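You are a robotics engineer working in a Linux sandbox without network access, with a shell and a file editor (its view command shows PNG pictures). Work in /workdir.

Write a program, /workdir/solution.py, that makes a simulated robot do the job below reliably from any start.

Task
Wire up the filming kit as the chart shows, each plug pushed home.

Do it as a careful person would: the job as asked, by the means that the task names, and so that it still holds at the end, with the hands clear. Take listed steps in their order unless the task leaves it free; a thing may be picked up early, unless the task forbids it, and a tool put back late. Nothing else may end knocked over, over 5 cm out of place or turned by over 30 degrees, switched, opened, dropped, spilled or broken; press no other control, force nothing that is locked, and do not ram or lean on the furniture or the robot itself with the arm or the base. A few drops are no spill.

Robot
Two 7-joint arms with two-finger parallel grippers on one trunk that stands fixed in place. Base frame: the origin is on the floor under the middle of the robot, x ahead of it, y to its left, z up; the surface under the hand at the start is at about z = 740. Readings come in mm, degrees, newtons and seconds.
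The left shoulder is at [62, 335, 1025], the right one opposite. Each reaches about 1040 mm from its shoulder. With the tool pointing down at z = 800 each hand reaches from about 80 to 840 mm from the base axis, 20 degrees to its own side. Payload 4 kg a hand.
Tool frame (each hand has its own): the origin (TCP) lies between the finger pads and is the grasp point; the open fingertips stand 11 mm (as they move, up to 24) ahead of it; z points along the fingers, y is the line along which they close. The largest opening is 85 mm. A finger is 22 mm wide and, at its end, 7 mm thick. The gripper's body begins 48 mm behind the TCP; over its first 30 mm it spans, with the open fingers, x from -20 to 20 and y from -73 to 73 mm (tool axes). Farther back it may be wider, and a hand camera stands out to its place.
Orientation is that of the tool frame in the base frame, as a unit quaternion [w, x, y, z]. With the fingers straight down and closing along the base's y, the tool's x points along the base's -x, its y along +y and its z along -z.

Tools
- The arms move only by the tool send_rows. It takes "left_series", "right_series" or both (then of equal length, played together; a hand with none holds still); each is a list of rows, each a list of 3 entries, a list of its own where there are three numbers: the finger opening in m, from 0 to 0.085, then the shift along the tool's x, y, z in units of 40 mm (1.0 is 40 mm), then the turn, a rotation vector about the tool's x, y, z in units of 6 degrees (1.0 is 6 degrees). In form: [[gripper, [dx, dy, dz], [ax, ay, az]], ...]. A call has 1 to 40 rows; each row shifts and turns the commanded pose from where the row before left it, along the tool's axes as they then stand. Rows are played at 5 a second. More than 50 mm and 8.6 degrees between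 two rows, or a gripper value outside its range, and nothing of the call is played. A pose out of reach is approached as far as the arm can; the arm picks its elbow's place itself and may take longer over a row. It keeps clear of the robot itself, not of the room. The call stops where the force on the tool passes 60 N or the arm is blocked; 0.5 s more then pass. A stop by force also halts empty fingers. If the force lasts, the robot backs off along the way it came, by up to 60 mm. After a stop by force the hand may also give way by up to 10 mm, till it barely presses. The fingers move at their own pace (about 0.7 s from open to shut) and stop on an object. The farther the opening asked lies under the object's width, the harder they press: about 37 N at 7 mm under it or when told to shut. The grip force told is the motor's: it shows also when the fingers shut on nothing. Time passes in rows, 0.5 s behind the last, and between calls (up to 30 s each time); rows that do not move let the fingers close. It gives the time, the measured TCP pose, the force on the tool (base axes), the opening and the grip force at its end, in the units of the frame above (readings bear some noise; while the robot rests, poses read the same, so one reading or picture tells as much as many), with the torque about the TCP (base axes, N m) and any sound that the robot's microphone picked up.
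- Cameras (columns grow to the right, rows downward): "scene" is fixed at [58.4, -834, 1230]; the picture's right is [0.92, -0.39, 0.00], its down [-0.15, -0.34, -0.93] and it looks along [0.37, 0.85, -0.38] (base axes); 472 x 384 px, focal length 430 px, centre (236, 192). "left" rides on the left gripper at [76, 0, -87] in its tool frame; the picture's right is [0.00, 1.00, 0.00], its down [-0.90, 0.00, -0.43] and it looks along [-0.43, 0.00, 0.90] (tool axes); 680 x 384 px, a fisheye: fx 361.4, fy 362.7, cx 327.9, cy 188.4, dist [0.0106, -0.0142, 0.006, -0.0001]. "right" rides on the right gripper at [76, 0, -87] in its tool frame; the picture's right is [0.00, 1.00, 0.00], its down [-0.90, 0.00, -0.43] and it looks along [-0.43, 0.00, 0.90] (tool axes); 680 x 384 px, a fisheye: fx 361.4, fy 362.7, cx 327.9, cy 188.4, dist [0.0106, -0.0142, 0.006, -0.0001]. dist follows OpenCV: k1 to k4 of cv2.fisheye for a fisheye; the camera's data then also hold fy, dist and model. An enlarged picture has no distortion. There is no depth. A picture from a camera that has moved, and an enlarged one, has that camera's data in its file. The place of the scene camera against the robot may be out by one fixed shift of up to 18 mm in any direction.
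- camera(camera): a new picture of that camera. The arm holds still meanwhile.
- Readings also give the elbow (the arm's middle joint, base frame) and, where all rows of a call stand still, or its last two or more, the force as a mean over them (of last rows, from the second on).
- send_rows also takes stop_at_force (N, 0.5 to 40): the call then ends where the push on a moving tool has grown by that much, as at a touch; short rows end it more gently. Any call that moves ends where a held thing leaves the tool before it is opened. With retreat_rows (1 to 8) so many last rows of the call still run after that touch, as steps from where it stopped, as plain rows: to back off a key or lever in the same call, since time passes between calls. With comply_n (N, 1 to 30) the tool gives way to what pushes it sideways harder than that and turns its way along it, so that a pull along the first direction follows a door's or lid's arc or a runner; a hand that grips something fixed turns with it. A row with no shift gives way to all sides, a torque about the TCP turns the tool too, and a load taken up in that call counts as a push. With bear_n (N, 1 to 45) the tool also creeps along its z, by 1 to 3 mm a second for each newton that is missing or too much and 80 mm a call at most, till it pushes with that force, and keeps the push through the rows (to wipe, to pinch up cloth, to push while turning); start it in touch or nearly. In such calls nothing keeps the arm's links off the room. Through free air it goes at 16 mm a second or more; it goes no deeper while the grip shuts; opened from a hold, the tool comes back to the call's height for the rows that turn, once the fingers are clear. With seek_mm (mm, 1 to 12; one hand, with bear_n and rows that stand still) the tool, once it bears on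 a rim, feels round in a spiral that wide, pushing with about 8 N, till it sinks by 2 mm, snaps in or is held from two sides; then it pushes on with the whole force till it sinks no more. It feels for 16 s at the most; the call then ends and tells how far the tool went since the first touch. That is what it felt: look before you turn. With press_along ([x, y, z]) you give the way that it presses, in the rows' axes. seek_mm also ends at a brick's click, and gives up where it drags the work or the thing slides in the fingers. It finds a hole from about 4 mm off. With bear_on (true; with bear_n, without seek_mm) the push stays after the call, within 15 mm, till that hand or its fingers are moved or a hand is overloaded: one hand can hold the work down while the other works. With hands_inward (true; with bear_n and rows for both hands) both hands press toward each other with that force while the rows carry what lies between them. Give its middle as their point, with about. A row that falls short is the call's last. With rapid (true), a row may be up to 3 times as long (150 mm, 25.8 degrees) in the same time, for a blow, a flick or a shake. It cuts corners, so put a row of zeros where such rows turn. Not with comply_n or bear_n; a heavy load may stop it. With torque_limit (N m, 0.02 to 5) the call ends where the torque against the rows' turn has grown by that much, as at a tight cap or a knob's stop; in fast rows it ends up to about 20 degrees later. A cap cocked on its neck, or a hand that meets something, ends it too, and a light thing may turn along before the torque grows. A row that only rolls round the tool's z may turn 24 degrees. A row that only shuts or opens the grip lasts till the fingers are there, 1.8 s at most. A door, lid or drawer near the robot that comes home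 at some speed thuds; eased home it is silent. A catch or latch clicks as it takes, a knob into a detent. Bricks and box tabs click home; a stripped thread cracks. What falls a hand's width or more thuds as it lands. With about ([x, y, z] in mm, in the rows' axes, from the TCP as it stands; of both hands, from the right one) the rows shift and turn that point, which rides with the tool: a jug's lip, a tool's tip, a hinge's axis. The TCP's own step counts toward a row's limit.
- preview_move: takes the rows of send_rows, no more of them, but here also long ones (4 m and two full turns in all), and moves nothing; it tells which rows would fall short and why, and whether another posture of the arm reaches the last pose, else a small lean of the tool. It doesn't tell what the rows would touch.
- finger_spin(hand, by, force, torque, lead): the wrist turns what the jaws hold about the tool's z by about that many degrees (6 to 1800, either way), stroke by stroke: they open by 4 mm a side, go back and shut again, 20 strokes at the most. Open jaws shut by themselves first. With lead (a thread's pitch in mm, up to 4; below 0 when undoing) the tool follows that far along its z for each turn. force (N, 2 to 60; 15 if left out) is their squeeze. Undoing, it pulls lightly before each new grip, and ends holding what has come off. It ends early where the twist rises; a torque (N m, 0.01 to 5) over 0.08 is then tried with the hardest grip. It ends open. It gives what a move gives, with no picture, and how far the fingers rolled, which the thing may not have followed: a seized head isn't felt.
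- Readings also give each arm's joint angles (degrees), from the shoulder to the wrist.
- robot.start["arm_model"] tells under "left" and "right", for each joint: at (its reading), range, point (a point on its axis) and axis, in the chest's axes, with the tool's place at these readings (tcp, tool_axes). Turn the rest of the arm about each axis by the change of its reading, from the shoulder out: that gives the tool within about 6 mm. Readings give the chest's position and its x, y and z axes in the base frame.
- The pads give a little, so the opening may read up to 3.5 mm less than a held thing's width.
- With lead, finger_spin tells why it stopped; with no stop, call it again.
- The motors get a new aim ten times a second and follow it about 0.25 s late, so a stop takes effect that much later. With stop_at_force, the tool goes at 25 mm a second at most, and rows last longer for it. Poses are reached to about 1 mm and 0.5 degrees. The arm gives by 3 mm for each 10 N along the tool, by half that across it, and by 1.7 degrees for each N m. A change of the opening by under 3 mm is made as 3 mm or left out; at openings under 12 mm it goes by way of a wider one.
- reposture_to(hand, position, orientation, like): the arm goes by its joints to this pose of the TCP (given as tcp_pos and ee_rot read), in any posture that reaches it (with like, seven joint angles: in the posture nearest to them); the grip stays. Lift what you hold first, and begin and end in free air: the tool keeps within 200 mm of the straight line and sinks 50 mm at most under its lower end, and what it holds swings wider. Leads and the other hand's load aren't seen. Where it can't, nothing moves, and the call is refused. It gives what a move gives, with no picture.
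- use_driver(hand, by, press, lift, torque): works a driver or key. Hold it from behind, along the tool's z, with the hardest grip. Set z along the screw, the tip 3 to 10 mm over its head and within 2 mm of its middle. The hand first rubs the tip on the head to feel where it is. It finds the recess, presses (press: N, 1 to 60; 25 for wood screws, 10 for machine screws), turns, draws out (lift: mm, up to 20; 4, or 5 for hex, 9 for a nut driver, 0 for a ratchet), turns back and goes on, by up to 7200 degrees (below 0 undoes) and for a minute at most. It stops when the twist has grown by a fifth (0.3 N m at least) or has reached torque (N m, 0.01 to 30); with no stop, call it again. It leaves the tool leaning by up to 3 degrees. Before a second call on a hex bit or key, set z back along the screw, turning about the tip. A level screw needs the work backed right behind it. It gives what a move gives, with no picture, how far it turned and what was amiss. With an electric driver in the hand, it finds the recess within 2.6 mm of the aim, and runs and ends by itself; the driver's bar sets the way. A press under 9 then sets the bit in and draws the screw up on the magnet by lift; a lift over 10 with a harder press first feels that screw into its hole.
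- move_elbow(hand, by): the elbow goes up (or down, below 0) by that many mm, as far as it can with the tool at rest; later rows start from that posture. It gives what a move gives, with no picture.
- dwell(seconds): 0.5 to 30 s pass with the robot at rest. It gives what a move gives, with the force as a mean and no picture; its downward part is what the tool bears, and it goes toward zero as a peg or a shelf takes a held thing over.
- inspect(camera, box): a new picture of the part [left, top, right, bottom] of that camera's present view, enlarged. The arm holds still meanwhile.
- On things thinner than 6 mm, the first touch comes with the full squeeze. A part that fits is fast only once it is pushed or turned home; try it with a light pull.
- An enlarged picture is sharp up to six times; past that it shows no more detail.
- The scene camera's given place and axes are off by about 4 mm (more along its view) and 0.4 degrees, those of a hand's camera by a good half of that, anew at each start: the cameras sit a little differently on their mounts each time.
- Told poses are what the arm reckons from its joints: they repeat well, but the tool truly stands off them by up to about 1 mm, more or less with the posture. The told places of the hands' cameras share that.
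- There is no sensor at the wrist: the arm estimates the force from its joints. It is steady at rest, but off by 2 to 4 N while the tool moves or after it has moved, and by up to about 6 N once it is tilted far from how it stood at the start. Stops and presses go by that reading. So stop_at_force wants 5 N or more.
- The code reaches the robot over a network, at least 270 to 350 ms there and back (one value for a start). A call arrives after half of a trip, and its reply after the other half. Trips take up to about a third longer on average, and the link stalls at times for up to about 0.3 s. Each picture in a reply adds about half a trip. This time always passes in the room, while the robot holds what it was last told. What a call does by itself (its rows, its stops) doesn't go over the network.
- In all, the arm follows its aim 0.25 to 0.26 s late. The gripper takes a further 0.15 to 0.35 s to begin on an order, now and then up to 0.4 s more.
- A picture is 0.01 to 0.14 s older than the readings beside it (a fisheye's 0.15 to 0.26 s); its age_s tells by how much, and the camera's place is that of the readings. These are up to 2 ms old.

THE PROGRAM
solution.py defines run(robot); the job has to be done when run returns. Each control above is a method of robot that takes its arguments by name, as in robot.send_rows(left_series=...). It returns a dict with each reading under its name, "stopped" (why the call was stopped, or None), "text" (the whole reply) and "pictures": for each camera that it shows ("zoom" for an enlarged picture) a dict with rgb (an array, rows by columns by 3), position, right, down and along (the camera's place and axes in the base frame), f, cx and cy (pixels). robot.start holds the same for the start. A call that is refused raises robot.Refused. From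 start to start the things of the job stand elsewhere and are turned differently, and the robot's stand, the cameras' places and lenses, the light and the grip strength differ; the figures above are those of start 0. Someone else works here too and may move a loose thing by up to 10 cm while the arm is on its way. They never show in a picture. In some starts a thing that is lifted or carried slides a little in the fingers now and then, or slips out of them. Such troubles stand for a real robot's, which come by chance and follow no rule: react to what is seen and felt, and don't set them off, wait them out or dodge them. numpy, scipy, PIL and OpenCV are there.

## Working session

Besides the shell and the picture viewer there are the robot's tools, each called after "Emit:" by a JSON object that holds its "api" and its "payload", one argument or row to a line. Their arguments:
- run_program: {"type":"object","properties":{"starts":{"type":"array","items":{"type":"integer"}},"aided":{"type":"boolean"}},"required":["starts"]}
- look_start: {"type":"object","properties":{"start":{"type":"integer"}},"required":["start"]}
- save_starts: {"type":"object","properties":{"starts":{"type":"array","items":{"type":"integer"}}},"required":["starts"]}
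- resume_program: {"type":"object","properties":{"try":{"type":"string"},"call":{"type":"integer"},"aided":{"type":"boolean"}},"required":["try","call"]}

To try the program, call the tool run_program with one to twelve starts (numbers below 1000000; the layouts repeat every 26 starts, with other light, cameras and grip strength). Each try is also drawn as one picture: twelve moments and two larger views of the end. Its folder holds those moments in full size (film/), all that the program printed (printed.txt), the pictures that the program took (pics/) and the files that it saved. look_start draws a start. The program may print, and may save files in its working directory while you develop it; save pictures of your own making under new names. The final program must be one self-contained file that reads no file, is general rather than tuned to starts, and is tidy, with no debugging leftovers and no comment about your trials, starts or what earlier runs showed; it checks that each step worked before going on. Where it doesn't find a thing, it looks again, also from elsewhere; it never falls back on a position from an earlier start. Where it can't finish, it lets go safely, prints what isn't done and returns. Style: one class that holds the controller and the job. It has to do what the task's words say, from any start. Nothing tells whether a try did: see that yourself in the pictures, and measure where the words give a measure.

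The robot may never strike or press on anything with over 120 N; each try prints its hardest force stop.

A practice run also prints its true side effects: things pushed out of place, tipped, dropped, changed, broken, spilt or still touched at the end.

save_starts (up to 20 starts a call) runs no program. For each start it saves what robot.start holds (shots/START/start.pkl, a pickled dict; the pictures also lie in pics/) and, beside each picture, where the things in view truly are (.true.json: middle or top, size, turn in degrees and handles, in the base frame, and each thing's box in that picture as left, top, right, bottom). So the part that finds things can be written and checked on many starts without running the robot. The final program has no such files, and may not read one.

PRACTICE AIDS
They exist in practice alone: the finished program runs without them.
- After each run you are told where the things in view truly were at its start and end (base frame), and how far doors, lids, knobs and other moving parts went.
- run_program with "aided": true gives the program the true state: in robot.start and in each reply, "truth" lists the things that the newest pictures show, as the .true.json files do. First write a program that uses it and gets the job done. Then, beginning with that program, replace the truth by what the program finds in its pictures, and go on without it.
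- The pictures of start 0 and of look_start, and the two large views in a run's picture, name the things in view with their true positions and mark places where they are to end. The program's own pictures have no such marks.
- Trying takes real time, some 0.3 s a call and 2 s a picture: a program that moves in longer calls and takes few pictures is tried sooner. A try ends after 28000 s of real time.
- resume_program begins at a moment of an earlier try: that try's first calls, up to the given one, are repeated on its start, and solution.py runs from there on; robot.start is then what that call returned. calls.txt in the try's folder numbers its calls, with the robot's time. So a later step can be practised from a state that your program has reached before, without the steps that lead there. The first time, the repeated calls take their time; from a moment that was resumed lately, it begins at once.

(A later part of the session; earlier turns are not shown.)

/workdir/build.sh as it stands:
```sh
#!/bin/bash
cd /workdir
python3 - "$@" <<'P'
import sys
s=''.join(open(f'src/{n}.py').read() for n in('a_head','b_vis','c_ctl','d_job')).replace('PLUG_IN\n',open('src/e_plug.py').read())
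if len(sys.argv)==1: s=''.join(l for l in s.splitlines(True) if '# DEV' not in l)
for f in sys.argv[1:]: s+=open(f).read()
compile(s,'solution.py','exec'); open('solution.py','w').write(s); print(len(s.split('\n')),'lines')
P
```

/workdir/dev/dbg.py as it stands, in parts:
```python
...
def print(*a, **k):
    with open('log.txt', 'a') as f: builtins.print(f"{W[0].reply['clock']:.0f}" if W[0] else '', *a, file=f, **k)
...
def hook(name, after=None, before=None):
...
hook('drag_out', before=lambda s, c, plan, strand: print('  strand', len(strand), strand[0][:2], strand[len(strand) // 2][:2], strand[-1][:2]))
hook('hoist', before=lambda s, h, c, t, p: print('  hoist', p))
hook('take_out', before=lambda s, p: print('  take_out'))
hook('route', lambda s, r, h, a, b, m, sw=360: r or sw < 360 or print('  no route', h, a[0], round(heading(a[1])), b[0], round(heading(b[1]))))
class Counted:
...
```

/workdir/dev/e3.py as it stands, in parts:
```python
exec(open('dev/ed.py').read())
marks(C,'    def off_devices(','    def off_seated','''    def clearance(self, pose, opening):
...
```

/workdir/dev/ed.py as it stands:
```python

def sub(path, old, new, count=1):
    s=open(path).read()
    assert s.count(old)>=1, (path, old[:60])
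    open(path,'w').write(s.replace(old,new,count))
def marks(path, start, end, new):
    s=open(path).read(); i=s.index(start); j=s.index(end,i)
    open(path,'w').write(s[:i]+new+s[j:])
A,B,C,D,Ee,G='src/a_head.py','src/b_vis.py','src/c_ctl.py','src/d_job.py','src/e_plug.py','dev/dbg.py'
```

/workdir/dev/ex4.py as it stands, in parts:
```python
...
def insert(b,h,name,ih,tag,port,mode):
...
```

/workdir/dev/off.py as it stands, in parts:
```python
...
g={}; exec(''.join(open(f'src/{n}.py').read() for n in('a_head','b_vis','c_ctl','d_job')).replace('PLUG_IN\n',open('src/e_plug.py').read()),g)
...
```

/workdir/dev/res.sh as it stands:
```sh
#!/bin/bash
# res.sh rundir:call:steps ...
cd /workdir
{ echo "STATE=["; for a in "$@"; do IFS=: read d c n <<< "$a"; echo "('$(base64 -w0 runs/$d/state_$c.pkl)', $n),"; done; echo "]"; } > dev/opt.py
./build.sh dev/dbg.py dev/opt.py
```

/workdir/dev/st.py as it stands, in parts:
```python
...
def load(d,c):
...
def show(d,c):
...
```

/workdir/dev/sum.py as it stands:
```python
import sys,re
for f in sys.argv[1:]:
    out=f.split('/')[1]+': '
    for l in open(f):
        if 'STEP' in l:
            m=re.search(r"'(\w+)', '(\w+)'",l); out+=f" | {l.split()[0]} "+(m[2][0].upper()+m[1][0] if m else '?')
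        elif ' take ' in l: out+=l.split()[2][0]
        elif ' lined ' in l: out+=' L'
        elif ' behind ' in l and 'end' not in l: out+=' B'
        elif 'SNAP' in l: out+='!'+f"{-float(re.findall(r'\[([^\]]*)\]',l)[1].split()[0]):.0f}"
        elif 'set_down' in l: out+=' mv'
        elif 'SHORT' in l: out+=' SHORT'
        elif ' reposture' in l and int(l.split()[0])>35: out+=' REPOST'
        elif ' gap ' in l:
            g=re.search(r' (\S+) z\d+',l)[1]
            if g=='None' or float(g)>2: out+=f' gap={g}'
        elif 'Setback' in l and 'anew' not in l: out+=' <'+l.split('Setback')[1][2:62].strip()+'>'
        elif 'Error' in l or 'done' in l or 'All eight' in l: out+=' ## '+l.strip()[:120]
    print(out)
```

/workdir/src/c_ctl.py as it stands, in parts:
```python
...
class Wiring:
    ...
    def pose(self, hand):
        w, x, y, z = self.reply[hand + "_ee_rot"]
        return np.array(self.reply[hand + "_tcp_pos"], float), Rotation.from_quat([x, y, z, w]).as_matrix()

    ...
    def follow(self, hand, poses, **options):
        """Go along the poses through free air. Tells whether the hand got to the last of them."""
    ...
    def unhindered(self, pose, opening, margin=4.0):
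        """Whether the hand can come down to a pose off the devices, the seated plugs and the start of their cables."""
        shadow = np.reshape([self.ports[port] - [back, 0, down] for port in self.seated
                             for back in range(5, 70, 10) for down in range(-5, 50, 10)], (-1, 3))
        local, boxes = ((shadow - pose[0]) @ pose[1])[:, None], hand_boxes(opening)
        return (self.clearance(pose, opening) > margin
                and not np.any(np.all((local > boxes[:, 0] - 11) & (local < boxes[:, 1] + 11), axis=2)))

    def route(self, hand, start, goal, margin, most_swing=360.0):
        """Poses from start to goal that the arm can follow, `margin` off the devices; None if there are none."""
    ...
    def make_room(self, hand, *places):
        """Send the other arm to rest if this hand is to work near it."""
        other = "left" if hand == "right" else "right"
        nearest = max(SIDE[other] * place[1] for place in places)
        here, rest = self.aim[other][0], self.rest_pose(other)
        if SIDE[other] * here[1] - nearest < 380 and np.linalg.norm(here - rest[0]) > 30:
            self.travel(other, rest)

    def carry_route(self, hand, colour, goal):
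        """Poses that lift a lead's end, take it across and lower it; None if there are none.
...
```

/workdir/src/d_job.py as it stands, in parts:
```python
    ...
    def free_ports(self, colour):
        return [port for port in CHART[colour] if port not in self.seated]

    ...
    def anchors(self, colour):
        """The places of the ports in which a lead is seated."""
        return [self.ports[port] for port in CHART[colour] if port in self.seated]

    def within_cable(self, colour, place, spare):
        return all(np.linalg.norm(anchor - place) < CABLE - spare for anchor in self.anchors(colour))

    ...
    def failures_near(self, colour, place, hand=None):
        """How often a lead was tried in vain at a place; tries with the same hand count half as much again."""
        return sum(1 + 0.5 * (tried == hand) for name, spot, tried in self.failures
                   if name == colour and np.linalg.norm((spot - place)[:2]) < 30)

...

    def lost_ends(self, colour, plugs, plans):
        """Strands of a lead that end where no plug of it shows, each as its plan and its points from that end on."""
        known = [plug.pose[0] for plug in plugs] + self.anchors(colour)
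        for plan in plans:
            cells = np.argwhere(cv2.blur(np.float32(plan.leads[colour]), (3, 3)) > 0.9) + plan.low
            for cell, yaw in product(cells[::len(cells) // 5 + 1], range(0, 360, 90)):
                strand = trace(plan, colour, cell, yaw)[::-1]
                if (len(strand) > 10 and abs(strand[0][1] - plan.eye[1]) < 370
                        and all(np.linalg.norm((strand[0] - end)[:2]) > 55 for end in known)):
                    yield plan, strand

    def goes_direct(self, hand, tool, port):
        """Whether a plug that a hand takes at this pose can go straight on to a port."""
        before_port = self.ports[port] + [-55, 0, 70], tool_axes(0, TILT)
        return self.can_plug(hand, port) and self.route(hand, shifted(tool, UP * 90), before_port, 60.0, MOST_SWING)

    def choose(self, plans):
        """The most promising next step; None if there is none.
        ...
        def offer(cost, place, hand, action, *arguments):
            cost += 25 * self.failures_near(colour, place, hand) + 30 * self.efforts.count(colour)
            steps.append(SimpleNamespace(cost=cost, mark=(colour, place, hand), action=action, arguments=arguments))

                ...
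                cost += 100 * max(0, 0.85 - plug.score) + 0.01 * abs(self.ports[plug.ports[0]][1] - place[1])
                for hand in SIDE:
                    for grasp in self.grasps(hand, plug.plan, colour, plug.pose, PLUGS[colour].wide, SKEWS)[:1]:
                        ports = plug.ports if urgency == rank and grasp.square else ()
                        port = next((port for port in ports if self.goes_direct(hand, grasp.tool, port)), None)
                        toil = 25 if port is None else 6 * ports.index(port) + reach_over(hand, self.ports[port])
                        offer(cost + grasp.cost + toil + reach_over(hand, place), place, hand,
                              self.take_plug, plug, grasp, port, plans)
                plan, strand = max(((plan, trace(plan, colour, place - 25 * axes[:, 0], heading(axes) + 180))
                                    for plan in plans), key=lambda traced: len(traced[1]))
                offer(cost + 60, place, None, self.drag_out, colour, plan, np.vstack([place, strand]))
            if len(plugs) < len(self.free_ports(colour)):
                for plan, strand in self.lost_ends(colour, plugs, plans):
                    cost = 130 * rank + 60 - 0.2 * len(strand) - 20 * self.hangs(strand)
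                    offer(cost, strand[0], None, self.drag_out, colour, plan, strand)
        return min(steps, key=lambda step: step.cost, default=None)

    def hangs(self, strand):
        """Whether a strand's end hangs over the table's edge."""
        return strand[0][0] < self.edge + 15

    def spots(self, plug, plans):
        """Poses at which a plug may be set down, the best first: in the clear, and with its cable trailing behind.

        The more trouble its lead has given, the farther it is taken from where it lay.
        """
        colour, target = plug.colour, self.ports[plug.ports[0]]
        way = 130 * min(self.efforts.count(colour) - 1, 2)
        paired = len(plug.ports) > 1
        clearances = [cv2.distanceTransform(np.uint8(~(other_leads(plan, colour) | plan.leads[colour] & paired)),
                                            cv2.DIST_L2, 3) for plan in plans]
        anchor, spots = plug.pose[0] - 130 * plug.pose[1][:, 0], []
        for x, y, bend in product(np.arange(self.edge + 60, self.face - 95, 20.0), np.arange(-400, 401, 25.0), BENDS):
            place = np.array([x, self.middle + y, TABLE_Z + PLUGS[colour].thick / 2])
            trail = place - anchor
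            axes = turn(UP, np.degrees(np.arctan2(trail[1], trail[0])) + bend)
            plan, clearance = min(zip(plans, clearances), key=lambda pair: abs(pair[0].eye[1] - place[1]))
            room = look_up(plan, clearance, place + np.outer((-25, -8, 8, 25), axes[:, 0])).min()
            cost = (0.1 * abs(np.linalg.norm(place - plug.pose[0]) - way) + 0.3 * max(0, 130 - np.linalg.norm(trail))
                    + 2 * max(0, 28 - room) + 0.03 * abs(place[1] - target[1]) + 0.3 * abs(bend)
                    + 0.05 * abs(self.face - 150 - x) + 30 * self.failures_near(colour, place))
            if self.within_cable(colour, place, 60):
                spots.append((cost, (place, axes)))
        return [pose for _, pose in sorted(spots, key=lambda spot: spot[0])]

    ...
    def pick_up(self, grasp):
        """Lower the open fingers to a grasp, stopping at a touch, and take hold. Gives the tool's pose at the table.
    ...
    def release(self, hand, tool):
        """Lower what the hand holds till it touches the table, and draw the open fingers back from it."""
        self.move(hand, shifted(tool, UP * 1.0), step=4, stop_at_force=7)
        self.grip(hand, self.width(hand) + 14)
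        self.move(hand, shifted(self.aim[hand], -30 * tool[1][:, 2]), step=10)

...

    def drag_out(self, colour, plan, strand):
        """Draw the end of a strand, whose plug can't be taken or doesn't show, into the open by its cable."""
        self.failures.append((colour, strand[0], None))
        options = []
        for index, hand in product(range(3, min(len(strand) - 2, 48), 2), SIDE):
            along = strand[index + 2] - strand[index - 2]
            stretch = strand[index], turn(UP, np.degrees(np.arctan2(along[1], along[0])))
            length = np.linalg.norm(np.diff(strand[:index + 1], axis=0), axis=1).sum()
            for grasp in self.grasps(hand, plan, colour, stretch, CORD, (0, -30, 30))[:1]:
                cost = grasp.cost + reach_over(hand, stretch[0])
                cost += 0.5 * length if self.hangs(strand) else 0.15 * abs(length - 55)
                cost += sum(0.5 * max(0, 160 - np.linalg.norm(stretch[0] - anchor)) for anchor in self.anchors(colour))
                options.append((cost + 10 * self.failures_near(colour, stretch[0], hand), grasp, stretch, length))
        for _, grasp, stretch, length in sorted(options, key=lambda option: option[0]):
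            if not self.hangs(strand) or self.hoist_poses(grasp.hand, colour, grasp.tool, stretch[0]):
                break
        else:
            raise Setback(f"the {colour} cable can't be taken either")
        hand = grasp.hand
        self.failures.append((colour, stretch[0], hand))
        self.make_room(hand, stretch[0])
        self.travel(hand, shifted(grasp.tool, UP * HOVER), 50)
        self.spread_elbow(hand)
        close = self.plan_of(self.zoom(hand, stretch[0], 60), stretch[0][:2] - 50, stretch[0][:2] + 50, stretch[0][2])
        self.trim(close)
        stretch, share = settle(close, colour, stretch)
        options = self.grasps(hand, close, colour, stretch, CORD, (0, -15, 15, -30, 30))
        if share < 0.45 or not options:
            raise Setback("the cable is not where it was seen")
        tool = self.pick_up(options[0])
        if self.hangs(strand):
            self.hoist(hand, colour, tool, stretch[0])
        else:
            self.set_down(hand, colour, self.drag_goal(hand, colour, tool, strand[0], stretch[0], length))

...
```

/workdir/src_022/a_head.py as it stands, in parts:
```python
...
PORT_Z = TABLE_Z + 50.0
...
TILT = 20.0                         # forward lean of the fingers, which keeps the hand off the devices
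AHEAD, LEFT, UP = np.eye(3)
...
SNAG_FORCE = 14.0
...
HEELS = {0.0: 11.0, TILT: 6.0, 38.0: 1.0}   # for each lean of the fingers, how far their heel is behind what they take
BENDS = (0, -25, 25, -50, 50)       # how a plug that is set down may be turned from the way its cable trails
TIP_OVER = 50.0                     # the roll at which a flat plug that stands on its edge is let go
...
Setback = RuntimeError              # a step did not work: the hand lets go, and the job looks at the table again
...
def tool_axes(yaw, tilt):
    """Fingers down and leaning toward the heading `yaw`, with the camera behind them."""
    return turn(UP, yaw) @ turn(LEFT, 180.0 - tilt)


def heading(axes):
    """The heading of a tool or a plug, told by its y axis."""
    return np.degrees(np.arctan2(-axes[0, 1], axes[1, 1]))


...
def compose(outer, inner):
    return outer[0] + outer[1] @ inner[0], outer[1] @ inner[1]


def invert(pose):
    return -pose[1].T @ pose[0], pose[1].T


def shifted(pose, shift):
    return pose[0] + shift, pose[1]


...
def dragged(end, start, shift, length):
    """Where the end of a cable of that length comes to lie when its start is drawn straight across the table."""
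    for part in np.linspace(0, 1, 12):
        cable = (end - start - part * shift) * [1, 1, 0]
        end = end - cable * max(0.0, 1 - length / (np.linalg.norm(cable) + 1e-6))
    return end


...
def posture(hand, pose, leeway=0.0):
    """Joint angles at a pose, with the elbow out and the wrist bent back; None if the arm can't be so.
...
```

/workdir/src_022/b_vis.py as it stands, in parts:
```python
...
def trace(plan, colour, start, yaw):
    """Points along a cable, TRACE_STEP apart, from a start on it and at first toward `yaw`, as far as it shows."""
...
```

View /workdir/v/a.png

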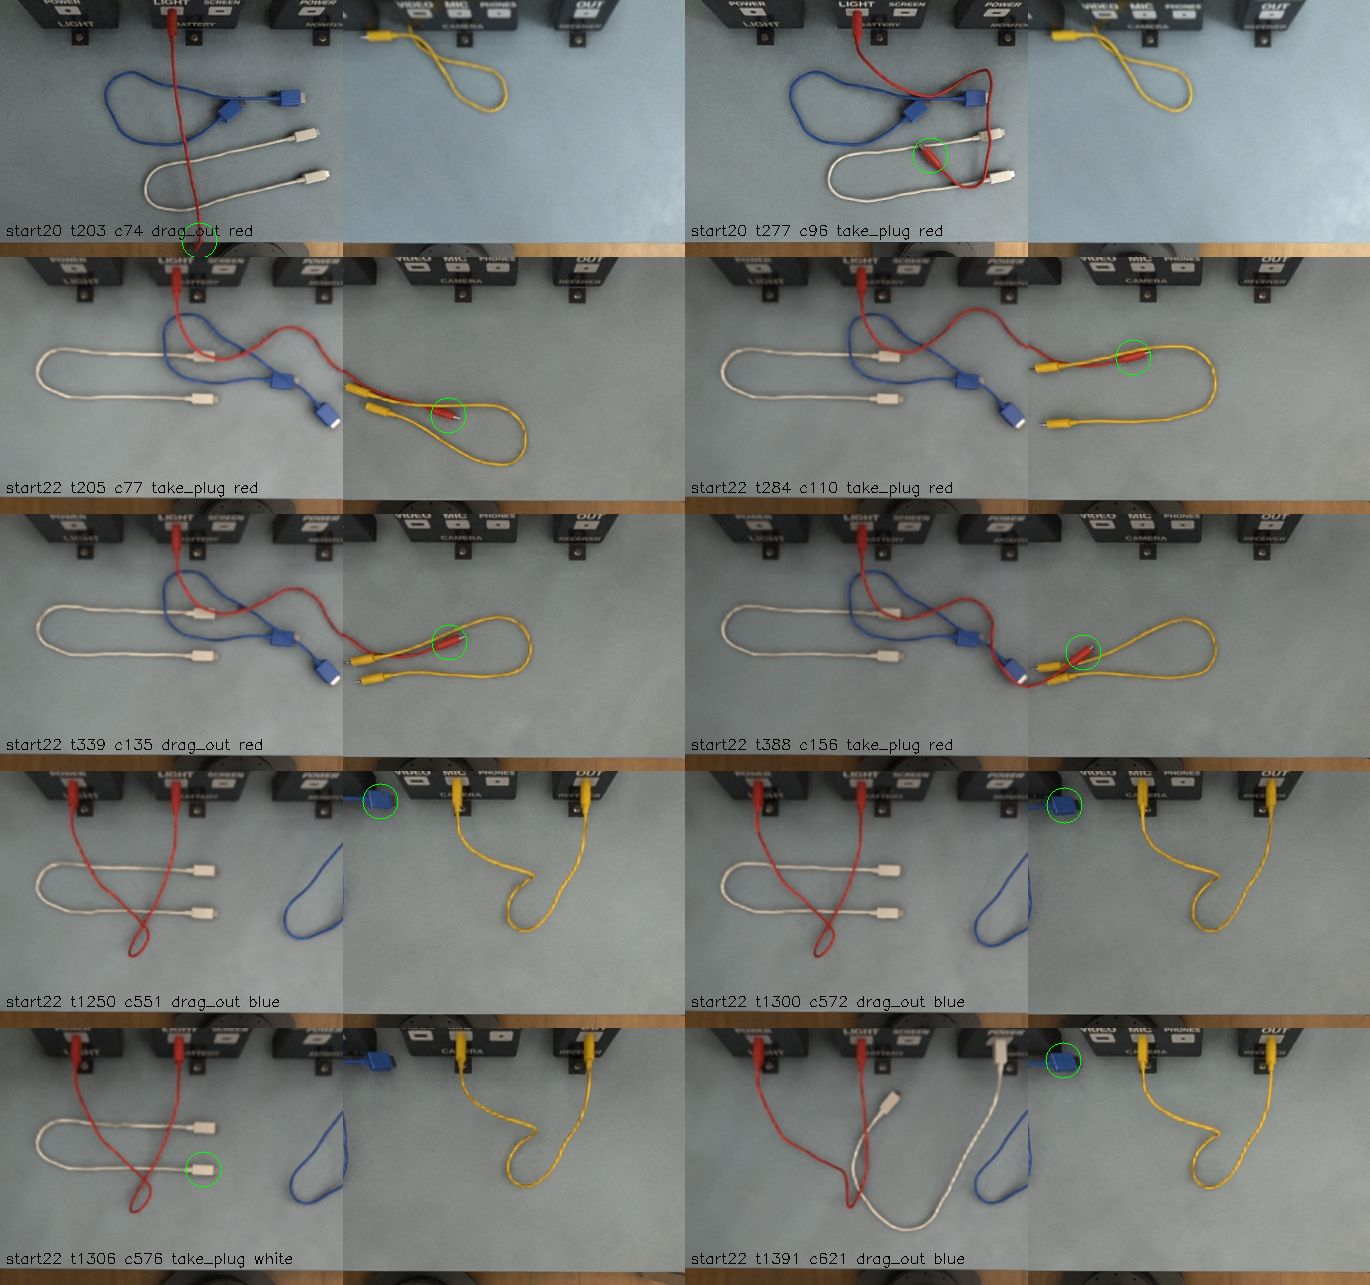

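```bash
cd /workdir; grep -v "push\|lined" runs/023_start20/log.txt | sed 's/the force on the tool changed.*as far along as the/F/' | cut -c1-190 | head -12; cat > /tmp/x.py <<'E'
import sys; sys.path.insert(0,'dev')
from st import *
from itertools import product
globals().update({k:v for k,v in g.items() if not k.startswith('__')})
for c in (77,110,156):
    w,plans=load('024_start22',c); s=w.choose(plans)
    plug,grasp=s.arguments[:2]; h=grasp.hand; w.aim={h:grasp.tool}; w.reply={h+'_width':12}; w.opening[h]=0
    held=compose(invert(grasp.tool),plug.pose); w.efforts.append('red'); w.failures.append(('red',plug.pose[0],h)); print(c,w.efforts,plug.pose[0],heading(plug.pose[1]),heading(grasp.tool[1]),s.arguments[2])
    for place,axes in w.spots(plug,plans)[:14]:
        tool=compose((place,axes),invert(held))
        retakes = [(place + axes @ [-10, 0, 22] + shift, axes @ tool_axes(yaw, TILT)) for yaw, shift in product((0, -15, 15), (-15 * AHEAD, 15 * AHEAD, 120 * UP))]
        print('  ',place,round(heading(axes)),'post',all(posture(h, shifted(tool, UP * rise)) is not None for rise in (0, 120)),'unh',w.unhindered(tool,45),all(w.unhindered(r,45) for r in retakes),'retake',all(posture('left',r) is not None for r in retakes),bool(w.goes_direct('left',retakes[0],'LIGHT POWER')),'carry',bool(w.carry_route(h,'red',shifted(tool,UP*25))))
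E
python3 /tmp/x.py
```

```text
195 resumed 194.6
203 STEP z16 c74 (28, 'drag_out', 'red', array([253.9, 227.3, 742. ]), None) edge 252.5
203   strand 60 [253.9 227.3] [401.5 252. ] [545. 262.]
203   no route right [268.8 228.6 764.8] 5 [ 455.1  265.5 1015.7] 5
203   no route right [268.8 228.6 764.8] 5 [ 455.1  265.5 1015.7] 5
203   no route right [268.8 228.6 764.8] 5 [410.1 265.5 998.9] 5
203   no route right [268.8 228.6 764.8] 5 [410.1 265.5 998.9] 5
203   no route right [268.8 228.6 764.8] 5 [ 455.1  265.5 1015.7] 5
203   no route right [268.8 228.6 764.8] 5 [ 455.1  265.5 1015.7] 5
203   no route right [268.8 228.6 764.8] 5 [410.1 265.5 998.9] 5
203   no route right [268.8 228.6 764.8] 5 [410.1 265.5 998.9] 5
230   down w 2.8 yaw -175 tilt 20 open 18 cost 10 sq False [0.2 0.  0.5]  [ -29.   88.  -95.  127. -114.  -88.   77.] 93
77 ['red'] [ 368. -167.  746.] -105.00000000000001 -150.0 None
   [ 432. -169.  746.] -77 post False unh False True retake True True carry False
   [ 452. -169.  746.] -69 post False unh False True retake True True carry False
   [ 432. -144.  746.] -74 post False unh False True retake True True carry False
   [ 412. -169.  746.] -86 post False unh False True retake True True carry True
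   [ 452. -144.  746.] -64 post False unh False True retake True True carry False
   [ 432. -169.  746.] -102 post False unh False True retake True True carry True
   [ 432. -169.  746.] -52 post False unh True True retake True True carry False
   [ 452. -169.  746.] -94 post False unh False False retake True True carry True
   [ 452. -169.  746.] -44 post False unh True True retake True True carry False
   [312. -94. 746.] -150 post False unh True True retake True True carry True
   [352.  81. 746.] 112 post True unh True True retake False False carry False
   [372. 106. 746.] 102 post True unh True True retake False False carry False
   [312.  56. 746.] 133 post True unh True True retake True False carry False
   [332.  81. 746.] 120 post True unh True True retake False False carry False
110 ['red', 'red'] [ 448. -167.  746.] -82.5 -67.5 None
   [352.  81. 746.] 124 post True unh True True retake False False carry True
   [352. 106. 746.] 119 post True unh True True retake False False carry True
   [ 412. -169.  746.] -98 post False unh True True retake True True carry True
   [332.  81. 746.] 130 post True unh True True retake False False carry True
   [312.  56. 746.] 142 post True unh True True retake True False carry False
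   [352. 131. 746.] 115 post True unh True True retake False False carry True
   [332. 106. 746.] 125 post True unh True True retake False False carry True
   [312.  81. 746.] 135 post True unh True True retake True False carry False
   [352. 156. 746.] 112 post True unh True True retake False False carry True
   [332. 131. 746.] 120 post True unh True True retake False False carry True
   [312. 106. 746.] 130 post True unh True True retake False False carry True
   [372.  81. 746.] 91 post True unh True True retake False False carry True
   [332.  56. 746.] 137 post True unh True True retake True False carry False
   [332. 156. 746.] 117 post True unh True True retake False False carry True
156 ['red', 'red', 'red', 'red'] [396. -97. 746.] -52.50000000000001 -67.5 None
   [332. 156. 746.] 84 post True unh True True retake False False carry True
   [352. 181. 746.] 79 post True unh True True retake False True carry True
   [312. 156. 746.] 92 post True unh True True retake False False carry True
   [332. 181. 746.] 85 post True unh True True retake False False carry True
   [352. 206. 746.] 80 post True unh True True retake False True carry True
   [352. 131. 746.] 74 post True unh True True retake False True carry True
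   [312. 181. 746.] 92 post True unh True True retake False False carry True
   [332. 206. 746.] 86 post True unh True True retake False False carry True
   [352. 231. 746.] 81 post True unh True True retake False True carry True
   [352. 156. 746.] 77 post True unh True True retake False True carry True
   [332. 131. 746.] 83 post True unh True True retake False False carry True
   [312. 206. 746.] 92 post True unh True True retake False False carry True
   [312. 131. 746.] 92 post True unh True True retake False False carry True
   [332. 231. 746.] 86 post True unh True True retake False False carry True
```

```bash
cd /workdir; grep -v "push\|lined\|no route r" runs/023_start20/log.txt | sed 's/the force on the tool changed.*as far along as the/F/' | cut -c1-190 | sed -n 4,14p; cat > /tmp/e.py <<'E'
exec(open('dev/ed.py').read())
sub(A,"BENDS = (0, -25, 25, -50, 50)       # how","BENDS = (0, -25, 25, -50, 50, -85, 85)      # how")
marks(D,"            cost = (0.1 * abs(np.linalg.norm(place - plug.pose[0]) - way)","            if self.within_cable(colour, place, 60)",'''            distance = np.linalg.norm(place - plug.pose[0])
            cost = (0.1 * distance + 0.4 * max(0, way - distance) + 0.3 * max(0, 130 - np.linalg.norm(trail))
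                    + 2 * max(0, 28 - room) + 0.03 * abs(place[1] - target[1]) + 0.3 * abs(bend)
                    + 0.05 * abs(self.face - 150 - x) + 30 * self.failures_near(colour, place))
''')
marks(D,"    def lost_ends(self","    def goes_direct",'''    def strands(self, colour, plans):
        """Stretches of a lead's cable, each as its plan and its points from where it ceases to show."""
        for plan in plans:
            cells = np.argwhere(cv2.blur(np.float32(plan.leads[colour]), (3, 3)) > 0.9) + plan.low
            for cell, yaw in product(cells[::len(cells) // 5 + 1], range(0, 360, 90)):
                strand = trace(plan, colour, cell, yaw)[::-1]
                if len(strand) > 10 and abs(strand[0][1] - plan.eye[1]) < 370:
                    yield plan, strand

''')
marks(D,"                plan, strand = max(((plan, trace(","        return min(steps",'''                offer(cost + 60, place, None, self.drag_plug, plug, plans)
            if len(plugs) < len(self.free_ports(colour)):
                known = [plug.pose[0] for plug in plugs] + self.anchors(colour)
                for plan, strand in self.strands(colour, plans):
                    if all(np.linalg.norm((strand[0] - end)[:2]) > 55 for end in known):
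                        cost = 130 * rank + 60 - 0.2 * len(strand) - 20 * self.hangs(strand)
                        offer(cost, strand[0], None, self.drag_out, colour, plan, strand)
''')
sub(D,"    def drag_out(self",'''    def drag_plug(self, plug, plans):
        """Find the cable of a plug that can't be taken as it lies, and draw the plug out by that."""
        colour, (place, axes) = plug.colour, plug.pose
        strands = [(plan, trace(plan, colour, place - 25 * axes[:, 0], heading(axes) + 180)) for plan in plans]
        if all(len(strand) < 30 for _, strand in strands):
            strands += [found for found in self.strands(colour, plans) if np.linalg.norm(found[1][0] - place) < 100]
        plan, strand = max(strands, key=lambda found: len(found[1]))
        self.drag_out(colour, plan, np.vstack([place, strand]))

    def drag_out(self''')
marks(D,"        for _, grasp, stretch, length in sorted(options","        else:\n            raise Setback(f\"the {colour} cable",'''        for _, grasp, stretch, length in sorted(options, key=lambda option: option[0]):
            if self.drag_way(grasp.hand, colour, grasp.tool, stretch[0], strand, length):
                break
''')
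marks(D,"        tool = self.pick_up(options[0])\n        if self.hangs","PLUG_IN",'''        way = self.drag_way(hand, colour, options[0].tool, stretch[0], strand, length)
        if not way:
            raise Setback("no room to draw the cable")
        self.make_room(hand, *(pose[0] for pose in way))
        self.pick_up(options[0])
        for pose in way:
            poses = self.route(hand, self.aim[hand], pose, 20.0)
            arrived = poses and self.follow(hand, poses, stop_at_force=SNAG_FORCE)
        if not arrived:
            raise Setback("the cable caught on something")
        self.release(hand, shifted(way[-1], -UP * 25))

    def drag_way(self, hand, colour, tool, place, strand, length):
        """The poses through which a tool that holds a strand at a place, `length` from its end, brings that out."""
        ways = self.hoists(colour, place) if self.hangs(strand) else self.drags(colour, place, strand[0], length)
        for shifts in ways:
            way = [shifted(tool, shift) for shift in shifts]
            if (self.unhindered(shifted(way[-1], -UP * 25), 30, 15)
                    and all(posture(hand, pose) is not None for pose in way)
                    and all(self.route(hand, start, goal, 20.0) for start, goal in zip([tool] + way, way))):
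                return way
        return None

    def drags(self, colour, place, end, length):
        """Shifts of a cable's place, up, across and down, that draw its end toward the open; the best first."""
        drags = []
        for x, y in product(np.arange(self.edge + 40, self.face - 80, 25.0), np.arange(-300, 301, 30.0)):
            shift = np.array([x - place[0], y, 0])
            trailed = dragged(end, place, shift, length)
            if (self.within_cable(colour, place + shift, length - 20) and abs(place[1] + y - self.middle) < 480
                    and np.linalg.norm(trailed - end) > 50):
                cost = max(0, trailed[0] - self.face + 120) + max(0, self.edge + 90 - trailed[0])
                drags.append((cost + 0.1 * np.linalg.norm(shift), [UP * 70, shift + UP * 70, shift + UP * 25]))
        return [shifts for _, shifts in sorted(drags, key=lambda drag: drag[0])]

    def hoists(self, colour, place):
        """Shifts of a cable's place, high before its port and down to one side, that pull its end over the edge."""
        root = [*self.anchors(colour), np.array([self.face, place[1], PORT_Z])][0] - 45 * AHEAD
        slack = max(110.0, np.linalg.norm(place - root) - 35)
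        outward = 1 if root[1] > self.ports[self.free_ports(colour)[0]][1] else -1
        for side, back, share in product((outward, -outward), (50, 95), (0.85, 0.6)):
            aside = side * share * np.sqrt(slack ** 2 - 100 ** 2)
            yield (root - place + [-back, 0, np.sqrt(slack ** 2 - back ** 2)],
                   (root - place + [-90, aside, 0]) * [1, 1, 0] + UP * 25)

''')
sub(G,"hook('hoist', before=lambda s, h, c, t, p: print('  hoist', p))\n","hook('drag_way', lambda s, r, h, c, t, p, st, l: r and print('  way', h, p, round(l), 'hangs' * s.hangs(st), [q[0] for q in r]))\n")
sub(G,"r or sw < 360 or print('  no route'","r or sw < 360 or m == 20 or print('  no route'")
sub('dev/st.py',"    print()\nif","""    if s and s.action.__name__.startswith('drag'):
        def stop(*a): raise KeyError(a)
        old=w.drag_way
        def dw(h,c,t,p,st,l):
            r=old(h,c,t,p,st,l)
            if r: print('way',h,p,round(l),len(st),round(g['heading'](t[1])),[q[0] for q in r],end=' ')
            return r
        w.drag_way=dw; w.make_room=stop; t=time.time()
        try: s.action(*s.arguments)
        except (KeyError,RuntimeError) as e: print(e if isinstance(e,RuntimeError) else '',round(time.time()-t,1),end='')
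    print()
if""")
E
python3 /tmp/e.py; python3 dev/st.py 024_start22 025_start22 021_start20 020_start1:50 017_start22:649:661 017_start14:15 017_start23 2>&1 | cut -c1-250
```

```text
230   down w 2.8 yaw -175 tilt 20 open 18 cost 10 sq False [0.2 0.  0.5]  [ -29.   88.  -95.  127. -114.  -88.   77.] 93
230   hoist [269.2 224.6 742. ]
250   SHORT left [419.4  82.1 792.6] -175 [ 425.2  186.7 1013.3] -175 [ -21.   54.  -87.   79. -144. -103.  114.] stopped in row 3 (left hand): F tool got [1.1, 2.1, -5.2] 66 clock: 250.3 le
250 Setback: the cable caught on something.
250   let_go [ 425.2  186.7 1013.3] 2.8
262   SHORT left [425.2 186.5 768.8] -175 [424.2 184.4 789.7] -175 [ -20.   70.  -73.   96. -128.  -78.  110.] stopped in row 7 (left hand): F tool got [-1.6, 1.0, -1.4] 66 clock: 261.6 left
265 Setback: it has to be tried anew.
277 STEP z19 c96 (40, 'take_plug', 'red', array([373., 164., 746.]), 'left') edge 252.5
277   take left head 38 score 0.95 LIGHT POWER
285   port z20 [552.8 394.9 790. ] [ 2.7 -1.3  0. ]
294   close z22 [370.3 162.8 746. ] [40.8  0.   0. ] sh 0.99 T[370. 163. 746.] 41 91
024_start22 77 1.7 (55, 'take_plug', ('red', array([ 368., -167.,  746.]), 'right'), None) head -105 -> [312. -94. 746.] -125 mid -19 port 343 0.3
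024_start22 110 1.7 (104, 'take_plug', ('red', array([ 448., -167.,  746.]), 'right'), None) head -82 -> [452.  31. 746.] 48 mid -19 port 343 19.1
024_start22 135 1.8 (128, 'drag_plug', ('red', array([ 410., -168.,  746.]), None), '') way right [409. -35. 742.] 145 99 54 [array([409., -35., 835.]), array([442.,  25., 835.]), array([442.,  25., 790.])]  1.0
024_start22 156 1.4 (154, 'take_plug', ('red', array([396., -97., 746.]), 'right'), None) head -53 -> [352. 131. 746.] 159 mid -19 port 343 5.9
025_start22 551 0.8 (251, 'drag_plug', ('blue', array([547., -72., 746.]), None), '') way right [418. -18. 742.] 225 115 -179 [array([418., -18., 835.]), array([392., 162., 835.]), array([392., 162., 790.])]  1.0
025_start22 572 0.9 (318, 'drag_plug', ('blue', array([541., -71., 746.]), None), '') way right [366.  -6. 742.] 206 115 131 [array([366.,  -6., 835.]), array([316., 114., 835.]), array([316., 114., 790.])]  1.6
025_start22 576 0.9 (395, 'take_plug', ('white', array([391., 176., 744.]), 'left'), 'MONITOR POWER') 
025_start22 621 0.8 (365, 'drag_plug', ('blue', array([545., -69., 746.]), None), '') way right [432. -20. 742.] 183 115 -175 [array([432., -20., 835.]), array([292., 130., 835.]), array([292., 130., 790.])]  1.6
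021_start20 74 1.1 (28, 'drag_out', ('red', array([258., 227., 742.]), None), '') way left [322. 235. 742.] 65 59 12 [array([455., 266., 961.]), array([415., 163., 790.])]  0.9
021_start20 93 1.0 (121, 'drag_plug', ('yellow', array([542., -19., 746.]), None), '') way right [ 486. -117.  742.] 125 81 30 [array([ 486., -117.,  835.]), array([ 318., -177.,  835.]), array([ 318., -177.,  790.])]  0.7
020_start1 50 1.2 (28, 'drag_out', ('red', array([357., 356., 742.]), None), '') way left [392. 362. 742.] 35 60 10 [array([556., 393., 993.]), array([516., 527., 790.])]  0.6
017_start22 649 0.7 (380, 'drag_plug', ('white', array([487., 175., 744.]), None), '') way left [343. 201. 742.] 194 106 -145 [array([343., 201., 835.]), array([292.,  -9., 835.]), array([292.,  -9., 790.])]  1.4
017_start22 661 0.7 (455, 'drag_plug', ('white', array([487., 175., 744.]), None), '') way left [343. 203. 742.] 165 103 -145 [array([343., 203., 835.]), array([292.,  53., 835.]), array([292.,  53., 790.])]  1.5
Traceback (most recent call last):
  File "/workdir/dev/st.py", line 37, in <module>
    for c in cs or re.findall(r'STEP z\d+ c(\d+)',open(f'runs/{d}/log.txt').read()): show(d,int(c))
                                                                                     ~~~~^^^^^^^^^^
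  File "/workdir/dev/st.py", line 15, in show
    w,plans=load(d,c); t=time.time(); s=w.choose(plans)
            ~~~~^^^^^
  File "/workdir/dev/st.py", line 5, in load
    L=open(f'runs/{d}/log.txt').read(); m=re.search(rf'STEP z(\d+) c{c} .*edge ([\d.]+)',L); n=int(m[1])
                                                                                                   ~^^^
TypeError: 'NoneType' object is not subscriptable
```

```bash
cd /workdir; dev/res.sh 017_start22:77:4 017_start22:551:5
```

```text
1420 lines
```

Emit:
{"api": "resume_program", "payload": {
  "try": "017_start22",
  "call": 551,
  "aided": true
}}

```text
start 22: the program ran to its end; ended at 1251 s after 4 calls; force stops 0; side effects: none; picture: runs/026_start22/film.png
truly, at the start (base frame, mm): red lead middle [441.0, -336.0, 743.0]; red plug middle [394.0, -206.0, 746.0], turned 7.0 degrees; red plug middle [453.0, -198.0, 746.0], turned 7.0 degrees; white lead middle [426.0, 311.0, 743.0]; white plug middle [391.0, 179.0, 744.0], turned 178.0 degrees; white plug middle [451.0, 177.0, 744.0], turned 178.0 degrees; blue lead middle [478.0, 187.0, 744.0]; blue plug middle [420.0, 69.0, 746.0], turned 155.0 degrees; blue plug middle [474.0, 45.0, 746.0], turned 155.0 degrees; yellow lead middle [364.0, -210.0, 745.0]; yellow plug middle [378.0, -72.0, 746.0], turned -16.0 degrees; yellow plug middle [435.0, -90.0, 746.0], turned -16.0 degrees
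truly, at the end (base frame, mm): red lead middle [415.0, 271.0, 771.0]; red plug middle [535.0, 345.0, 791.0], turned -89.0 degrees; red plug middle [535.0, 215.0, 790.0], turned -90.0 degrees; white lead middle [426.0, 311.0, 743.0]; white plug middle [392.0, 179.0, 744.0], turned 178.0 degrees; white plug middle [451.0, 177.0, 744.0], turned 178.0 degrees; blue lead middle [438.0, -2.0, 769.0]; blue plug middle [534.0, -30.0, 789.0], turned -90.0 degrees; blue plug middle [541.0, -80.0, 760.0], turned -176.0 degrees; yellow lead middle [433.0, -277.0, 781.0]; yellow plug middle [537.0, -190.0, 790.0], turned 90.0 degrees; yellow plug middle [537.0, -350.0, 790.0], turned -90.0 degrees
```

Emit:
{"api": "resume_program", "payload": {
  "try": "017_start22",
  "call": 77,
  "aided": true
}}

```text
start 22: the program ran to its end; ended at 537 s after 134 calls; force stops 0; side effects: none; picture: runs/027_start22/film.png
truly, at the start (base frame, mm): red lead middle [441.0, -336.0, 743.0]; red plug middle [394.0, -206.0, 746.0], turned 7.0 degrees; red plug middle [453.0, -198.0, 746.0], turned 7.0 degrees; white lead middle [426.0, 311.0, 743.0]; white plug middle [391.0, 179.0, 744.0], turned 178.0 degrees; white plug middle [451.0, 177.0, 744.0], turned 178.0 degrees; blue lead middle [478.0, 187.0, 744.0]; blue plug middle [420.0, 69.0, 746.0], turned 155.0 degrees; blue plug middle [474.0, 45.0, 746.0], turned 155.0 degrees; yellow lead middle [364.0, -210.0, 745.0]; yellow plug middle [378.0, -72.0, 746.0], turned -16.0 degrees; yellow plug middle [435.0, -90.0, 746.0], turned -16.0 degrees
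truly, at the end (base frame, mm): red lead middle [437.0, 240.0, 767.0]; red plug middle [535.0, 345.0, 790.0], turned -91.0 degrees; red plug middle [535.0, 214.0, 790.0], turned -89.0 degrees; white lead middle [426.0, 311.0, 743.0]; white plug middle [391.0, 178.0, 744.0], turned 178.0 degrees; white plug middle [451.0, 177.0, 744.0], turned 178.0 degrees; blue lead middle [447.0, 148.0, 747.0]; blue plug middle [415.0, 67.0, 746.0], turned 174.0 degrees; blue plug middle [371.0, 5.0, 748.0], turned 137.0 degrees; yellow lead middle [303.0, 43.0, 745.0]; yellow plug middle [394.0, 112.0, 746.0], turned 131.0 degrees; yellow plug middle [440.0, -6.0, 747.0], turned 68.0 degrees
536 Not done: no plug is home in CAMERA MIC, RECEIVER OUT, MONITOR VIDEO, CAMERA VIDEO, BATTERY SCREEN, MONITO
```

```bash
cd /workdir; ls runs | tail -4; cat runs/026_start22/log.txt | cut -c1-200; cat runs/026_start22/printed.txt | tail -20; python3 dev/sum.py runs/027*/log.txt; python3 dev/plans.py 027_start22
```

```text
024_start22
025_start22
026_start22
027_start22
1241 resumed 1243.0
1250 STEP z96 c551 (251, 'drag_plug', 'blue', array([547., -72., 746.]), None) edge 251.5
1250   strand 115 [547. -72.] [358.5  26.7] [553.3 -36.1]
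1250 Traceback (most recent call last):
  File "solution.py", line 1412, in run
    w.run()
    ~~~~~^^
  File "solution.py", line 1317, in run
    self.wire_up()
    ~~~~~~~~~~~~^^
  File "solution.py", line 1310, in wire_up
    worked = self.attempt(self.next_step, stray)
  File "solution.py", line 1285, in attempt
    action(*arguments)
    ~~~~~~^^^^^^^^^^^^
  File "solution.py", line 1346, in new
    r = old(self, *a, **k)
  File "solution.py", line 1301, in next_step
    if not self.attempt(step.action, *step.arguments):
           ~~~~~~~~~~~~^^^^^^^^^^^^^^^^^^^^^^^^^^^^^^
  File "solution.py", line 1285, in attempt
    action(*arguments)
    ~~~~~~^^^^^^^^^^^^
  File "solution.py", line 1068, in drag_plug
    self.drag_out(colour, plan, np.vstack([place, strand]))
    ~~~~~~~~~~~~~^^^^^^^^^^^^^^^^^^^^^^^^^^^^^^^^^^^^^^^^^^
  File "solution.py", line 1346, in new
    r = old(self, *a, **k)
  File "solution.py", line 1084, in drag_out
    if self.drag_way(grasp.hand, colour, grasp.tool, stretch[0], strand, length):
       ~~~~~~~~~~~~~^^^^^^^^^^^^^^^^^^^^^^^^^^^^^^^^^^^^^^^^^^^^^^^^^^^^^^^^^^^^
  File "solution.py", line 1347, in new
    if after: after(self, r, *a, **k)
              ~~~~~^^^^^^^^^^^^^^^^^^
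  File "solution.py", line 1386, in <lambda>
    hook('drag_way', lambda s, r, h, c, t, p, st, l: r and print('  way', h, p, round(l), 'hangs' * s.hangs(st), [q[0] for q in r]))
                                                                                          ~~~~~~~~^~~~~~~~~~~~~
TypeError: can't multiply sequence by non-int of type 'numpy.bool'


027_start22:  | 205 Rtr mv | 286 Rtl mv | 367 Rtl mv | 448 Rtl L!16 ## 536 Not done: no plug is home in CAMERA MIC, RECEIVER OUT, MONITOR VIDEO, CAMERA VIDEO, BATTERY SCREEN, MONITOR POWER.
4
```

View /workdir/v/a.png

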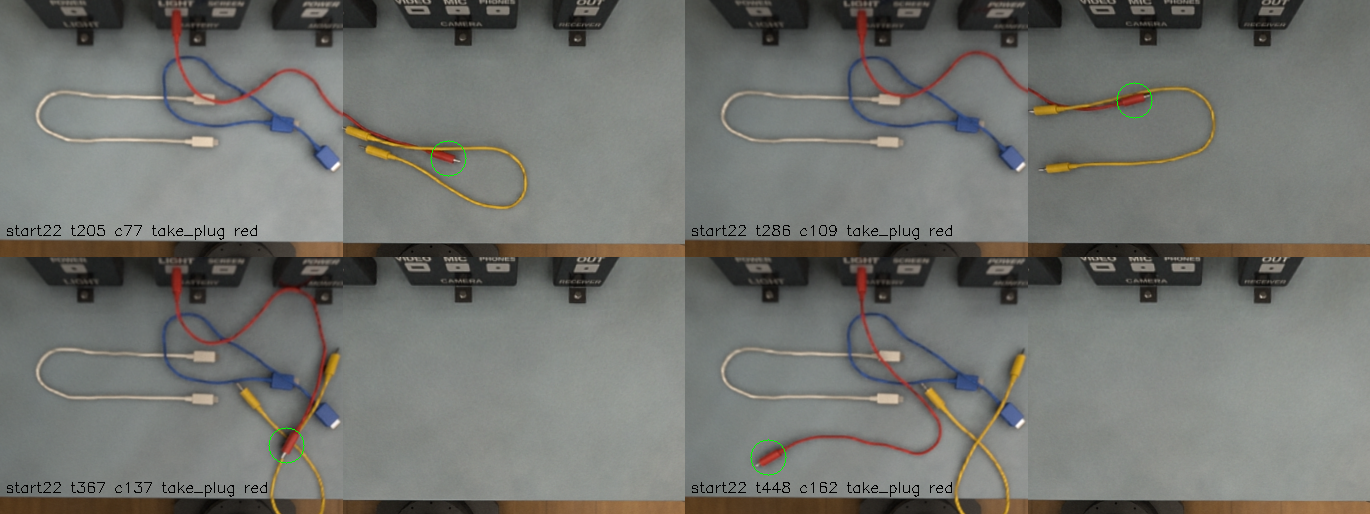

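```bash
cd /workdir; sed -i "s/'hangs' \* s.hangs(st)/'hangs' * bool(s.hangs(st))/" dev/dbg.py; dev/res.sh 017_start22:551:6
```

```text
1419 lines
```

Emit:
{"api": "resume_program", "payload": {
  "try": "017_start22",
  "call": 551,
  "aided": true
}}

```text
start 22: the program ran to its end; ended at 1664 s after 199 calls; force stops 0; side effects: none; picture: runs/028_start22/film.png
truly, at the start (base frame, mm): red lead middle [441.0, -336.0, 743.0]; red plug middle [394.0, -206.0, 746.0], turned 7.0 degrees; red plug middle [453.0, -198.0, 746.0], turned 7.0 degrees; white lead middle [426.0, 311.0, 743.0]; white plug middle [391.0, 179.0, 744.0], turned 178.0 degrees; white plug middle [451.0, 177.0, 744.0], turned 178.0 degrees; blue lead middle [478.0, 187.0, 744.0]; blue plug middle [420.0, 69.0, 746.0], turned 155.0 degrees; blue plug middle [474.0, 45.0, 746.0], turned 155.0 degrees; yellow lead middle [364.0, -210.0, 745.0]; yellow plug middle [378.0, -72.0, 746.0], turned -16.0 degrees; yellow plug middle [435.0, -90.0, 746.0], turned -16.0 degrees
truly, at the end (base frame, mm): red lead middle [422.0, 250.0, 770.0]; red plug middle [535.0, 344.0, 790.0], turned -89.0 degrees; red plug middle [535.0, 215.0, 789.0], turned -90.0 degrees; white lead middle [372.0, -1.0, 754.0]; white plug middle [533.0, 40.0, 790.0], turned -90.0 degrees; white plug middle [372.0, 131.0, 744.0], turned -35.0 degrees; blue lead middle [416.0, -100.0, 766.0]; blue plug middle [534.0, -31.0, 789.0], turned -89.0 degrees; blue plug middle [534.0, -140.0, 791.0], turned -90.0 degrees; yellow lead middle [433.0, -277.0, 781.0]; yellow plug middle [537.0, -190.0, 790.0], turned 90.0 degrees; yellow plug middle [537.0, -350.0, 790.0], turned -90.0 degrees
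1664 Not done: no plug is home in BATTERY SCREEN.
```

```bash
cd /workdir; python3 dev/sum.py runs/028*/log.txt; grep -v "push\|lined\|inhand\|port z\|close z" runs/028_start22/log.txt | sed 's/the force on the tool changed.*as far along as the/F/' | cut -c1-190; python3 dev/plans.py 028_start22
```

```text
028_start22:  | 1250 Bd <the cable is not where it was seen.> | 1275 Bd | 1335 Btl L L!17 | 1444 Wtl L L!20 | 1552 Wd | 1612 Wd ## 1664 Not done: no plug is home in BATTERY SCREEN.
1241 resumed 1243.0
1250 STEP z96 c551 (251, 'drag_plug', 'blue', array([547., -72., 746.]), None) edge 251.5
1250   strand 115 [547. -72.] [359.  26.] [553.9 -35.5]
1250   way right [416.9 -18.6 742. ] 225  [array([416.9, -18.6, 834.8]), array([391.5, 161.4, 834.8]), array([391.5, 161.4, 789.8])]
1263 Setback: the cable is not where it was seen.
1265 Setback: it has to be tried anew.
1275 STEP z99 c559 (356, 'drag_plug', 'blue', array([547., -72., 746.]), None) edge 251.5
1275   strand 105 [547. -72.] [368.   57.2] [547. -62.]
1275   way left [415.7  41.2 742. ] 229  [array([415.7,  41.2, 834.8]), array([391.5, 161.2, 834.8]), array([391.5, 161.2, 789.8])]
1289   way left [419.2  44.8 742. ] 229  [array([419.2,  44.8, 834.8]), array([391.5, 164.8, 834.8]), array([391.5, 164.8, 789.8])]
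1305   down w 1.9 yaw 145 tilt 0 open 18 cost 0 sq False [1.  0.2 0.5]  [  -2.   78.  -84.  102. -101.  -82.  117.] 78
1335 STEP z102 c582 (333, 'take_plug', 'blue', array([425., -58., 746.]), 'left') edge 251.5
1335   take left head -128 score 0.96 CAMERA VIDEO
1371   down w 20.9 yaw -116 tilt 20 open 35 cost 4 sq True [-0.3 -0.2 -0.3]  [  -1.   74.  -74.   93. -118.  -56.   34.] 68
1434   gap CAMERA VIDEO 0.89 z108 T[ 534.5 -140.   791. ] 0 87
1444 STEP z110 c642 (395, 'take_plug', 'white', array([392. , 177. , 744.5]), 'left') edge 251.5
1444   take left head -90 score 0.99 MONITOR POWER
1478   down w 14.1 yaw -92 tilt 20 open 28 cost 4 sq True [-0.1 -0.   0. ]  [ -32.   54.  -58.  126. -122.  -28.   27.] 44
1542   gap MONITOR POWER 1.45 z116 T[534.8  40.  790. ] 0 89
1552 STEP z118 c701 (380, 'drag_plug', 'white', array([489. , 180. , 744.5]), None) edge 251.5
1552   strand 102 [489. 180.] [327.3 109.5] [553.9  25.7]
1552   way left [340.8 199.4 742. ] 165  [array([340.8, 199.4, 834.8]), array([291.5,  49.4, 834.8]), array([291.5,  49.4, 789.8])]
1563   way left [341.4 198.6 742. ] 165  [array([344.6, 201. , 837.1]), array([294.8,  51. , 837.1]), array([294.8,  51. , 792.1])]
1583   down w 2.3 yaw -144 tilt 20 open 18 cost 6 sq False [-0.2  0.2  0.2]  [ -30.   60.  -65.  119. -132.  -50.   82.] 53
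1612 STEP z121 c725 (480, 'drag_plug', 'white', array([383. , 188. , 744.5]), None) edge 251.5
1612   strand 99 [383. 188.] [324.7 -33.2] [555.5  13.9]
1612   way left [351.7 142.9 742. ] 55  [array([351.7, 142.9, 834.8]), array([341.5,  82.9, 834.8]), array([341.5,  82.9, 789.8])]
1622   way left [352.5 142.3 742. ] 55  [array([352.5, 142.3, 834.8]), array([341.5,  82.3, 834.8]), array([341.5,  82.3, 789.8])]
1641   down w 2.3 yaw -123 tilt 0 open 18 cost 0 sq False [-0.3  0.1 -0.1]  [  -8.   53.  -62.  124. -113.  -50.   25.] 46
1664 Not done: no plug is home in BATTERY SCREEN.
6
```

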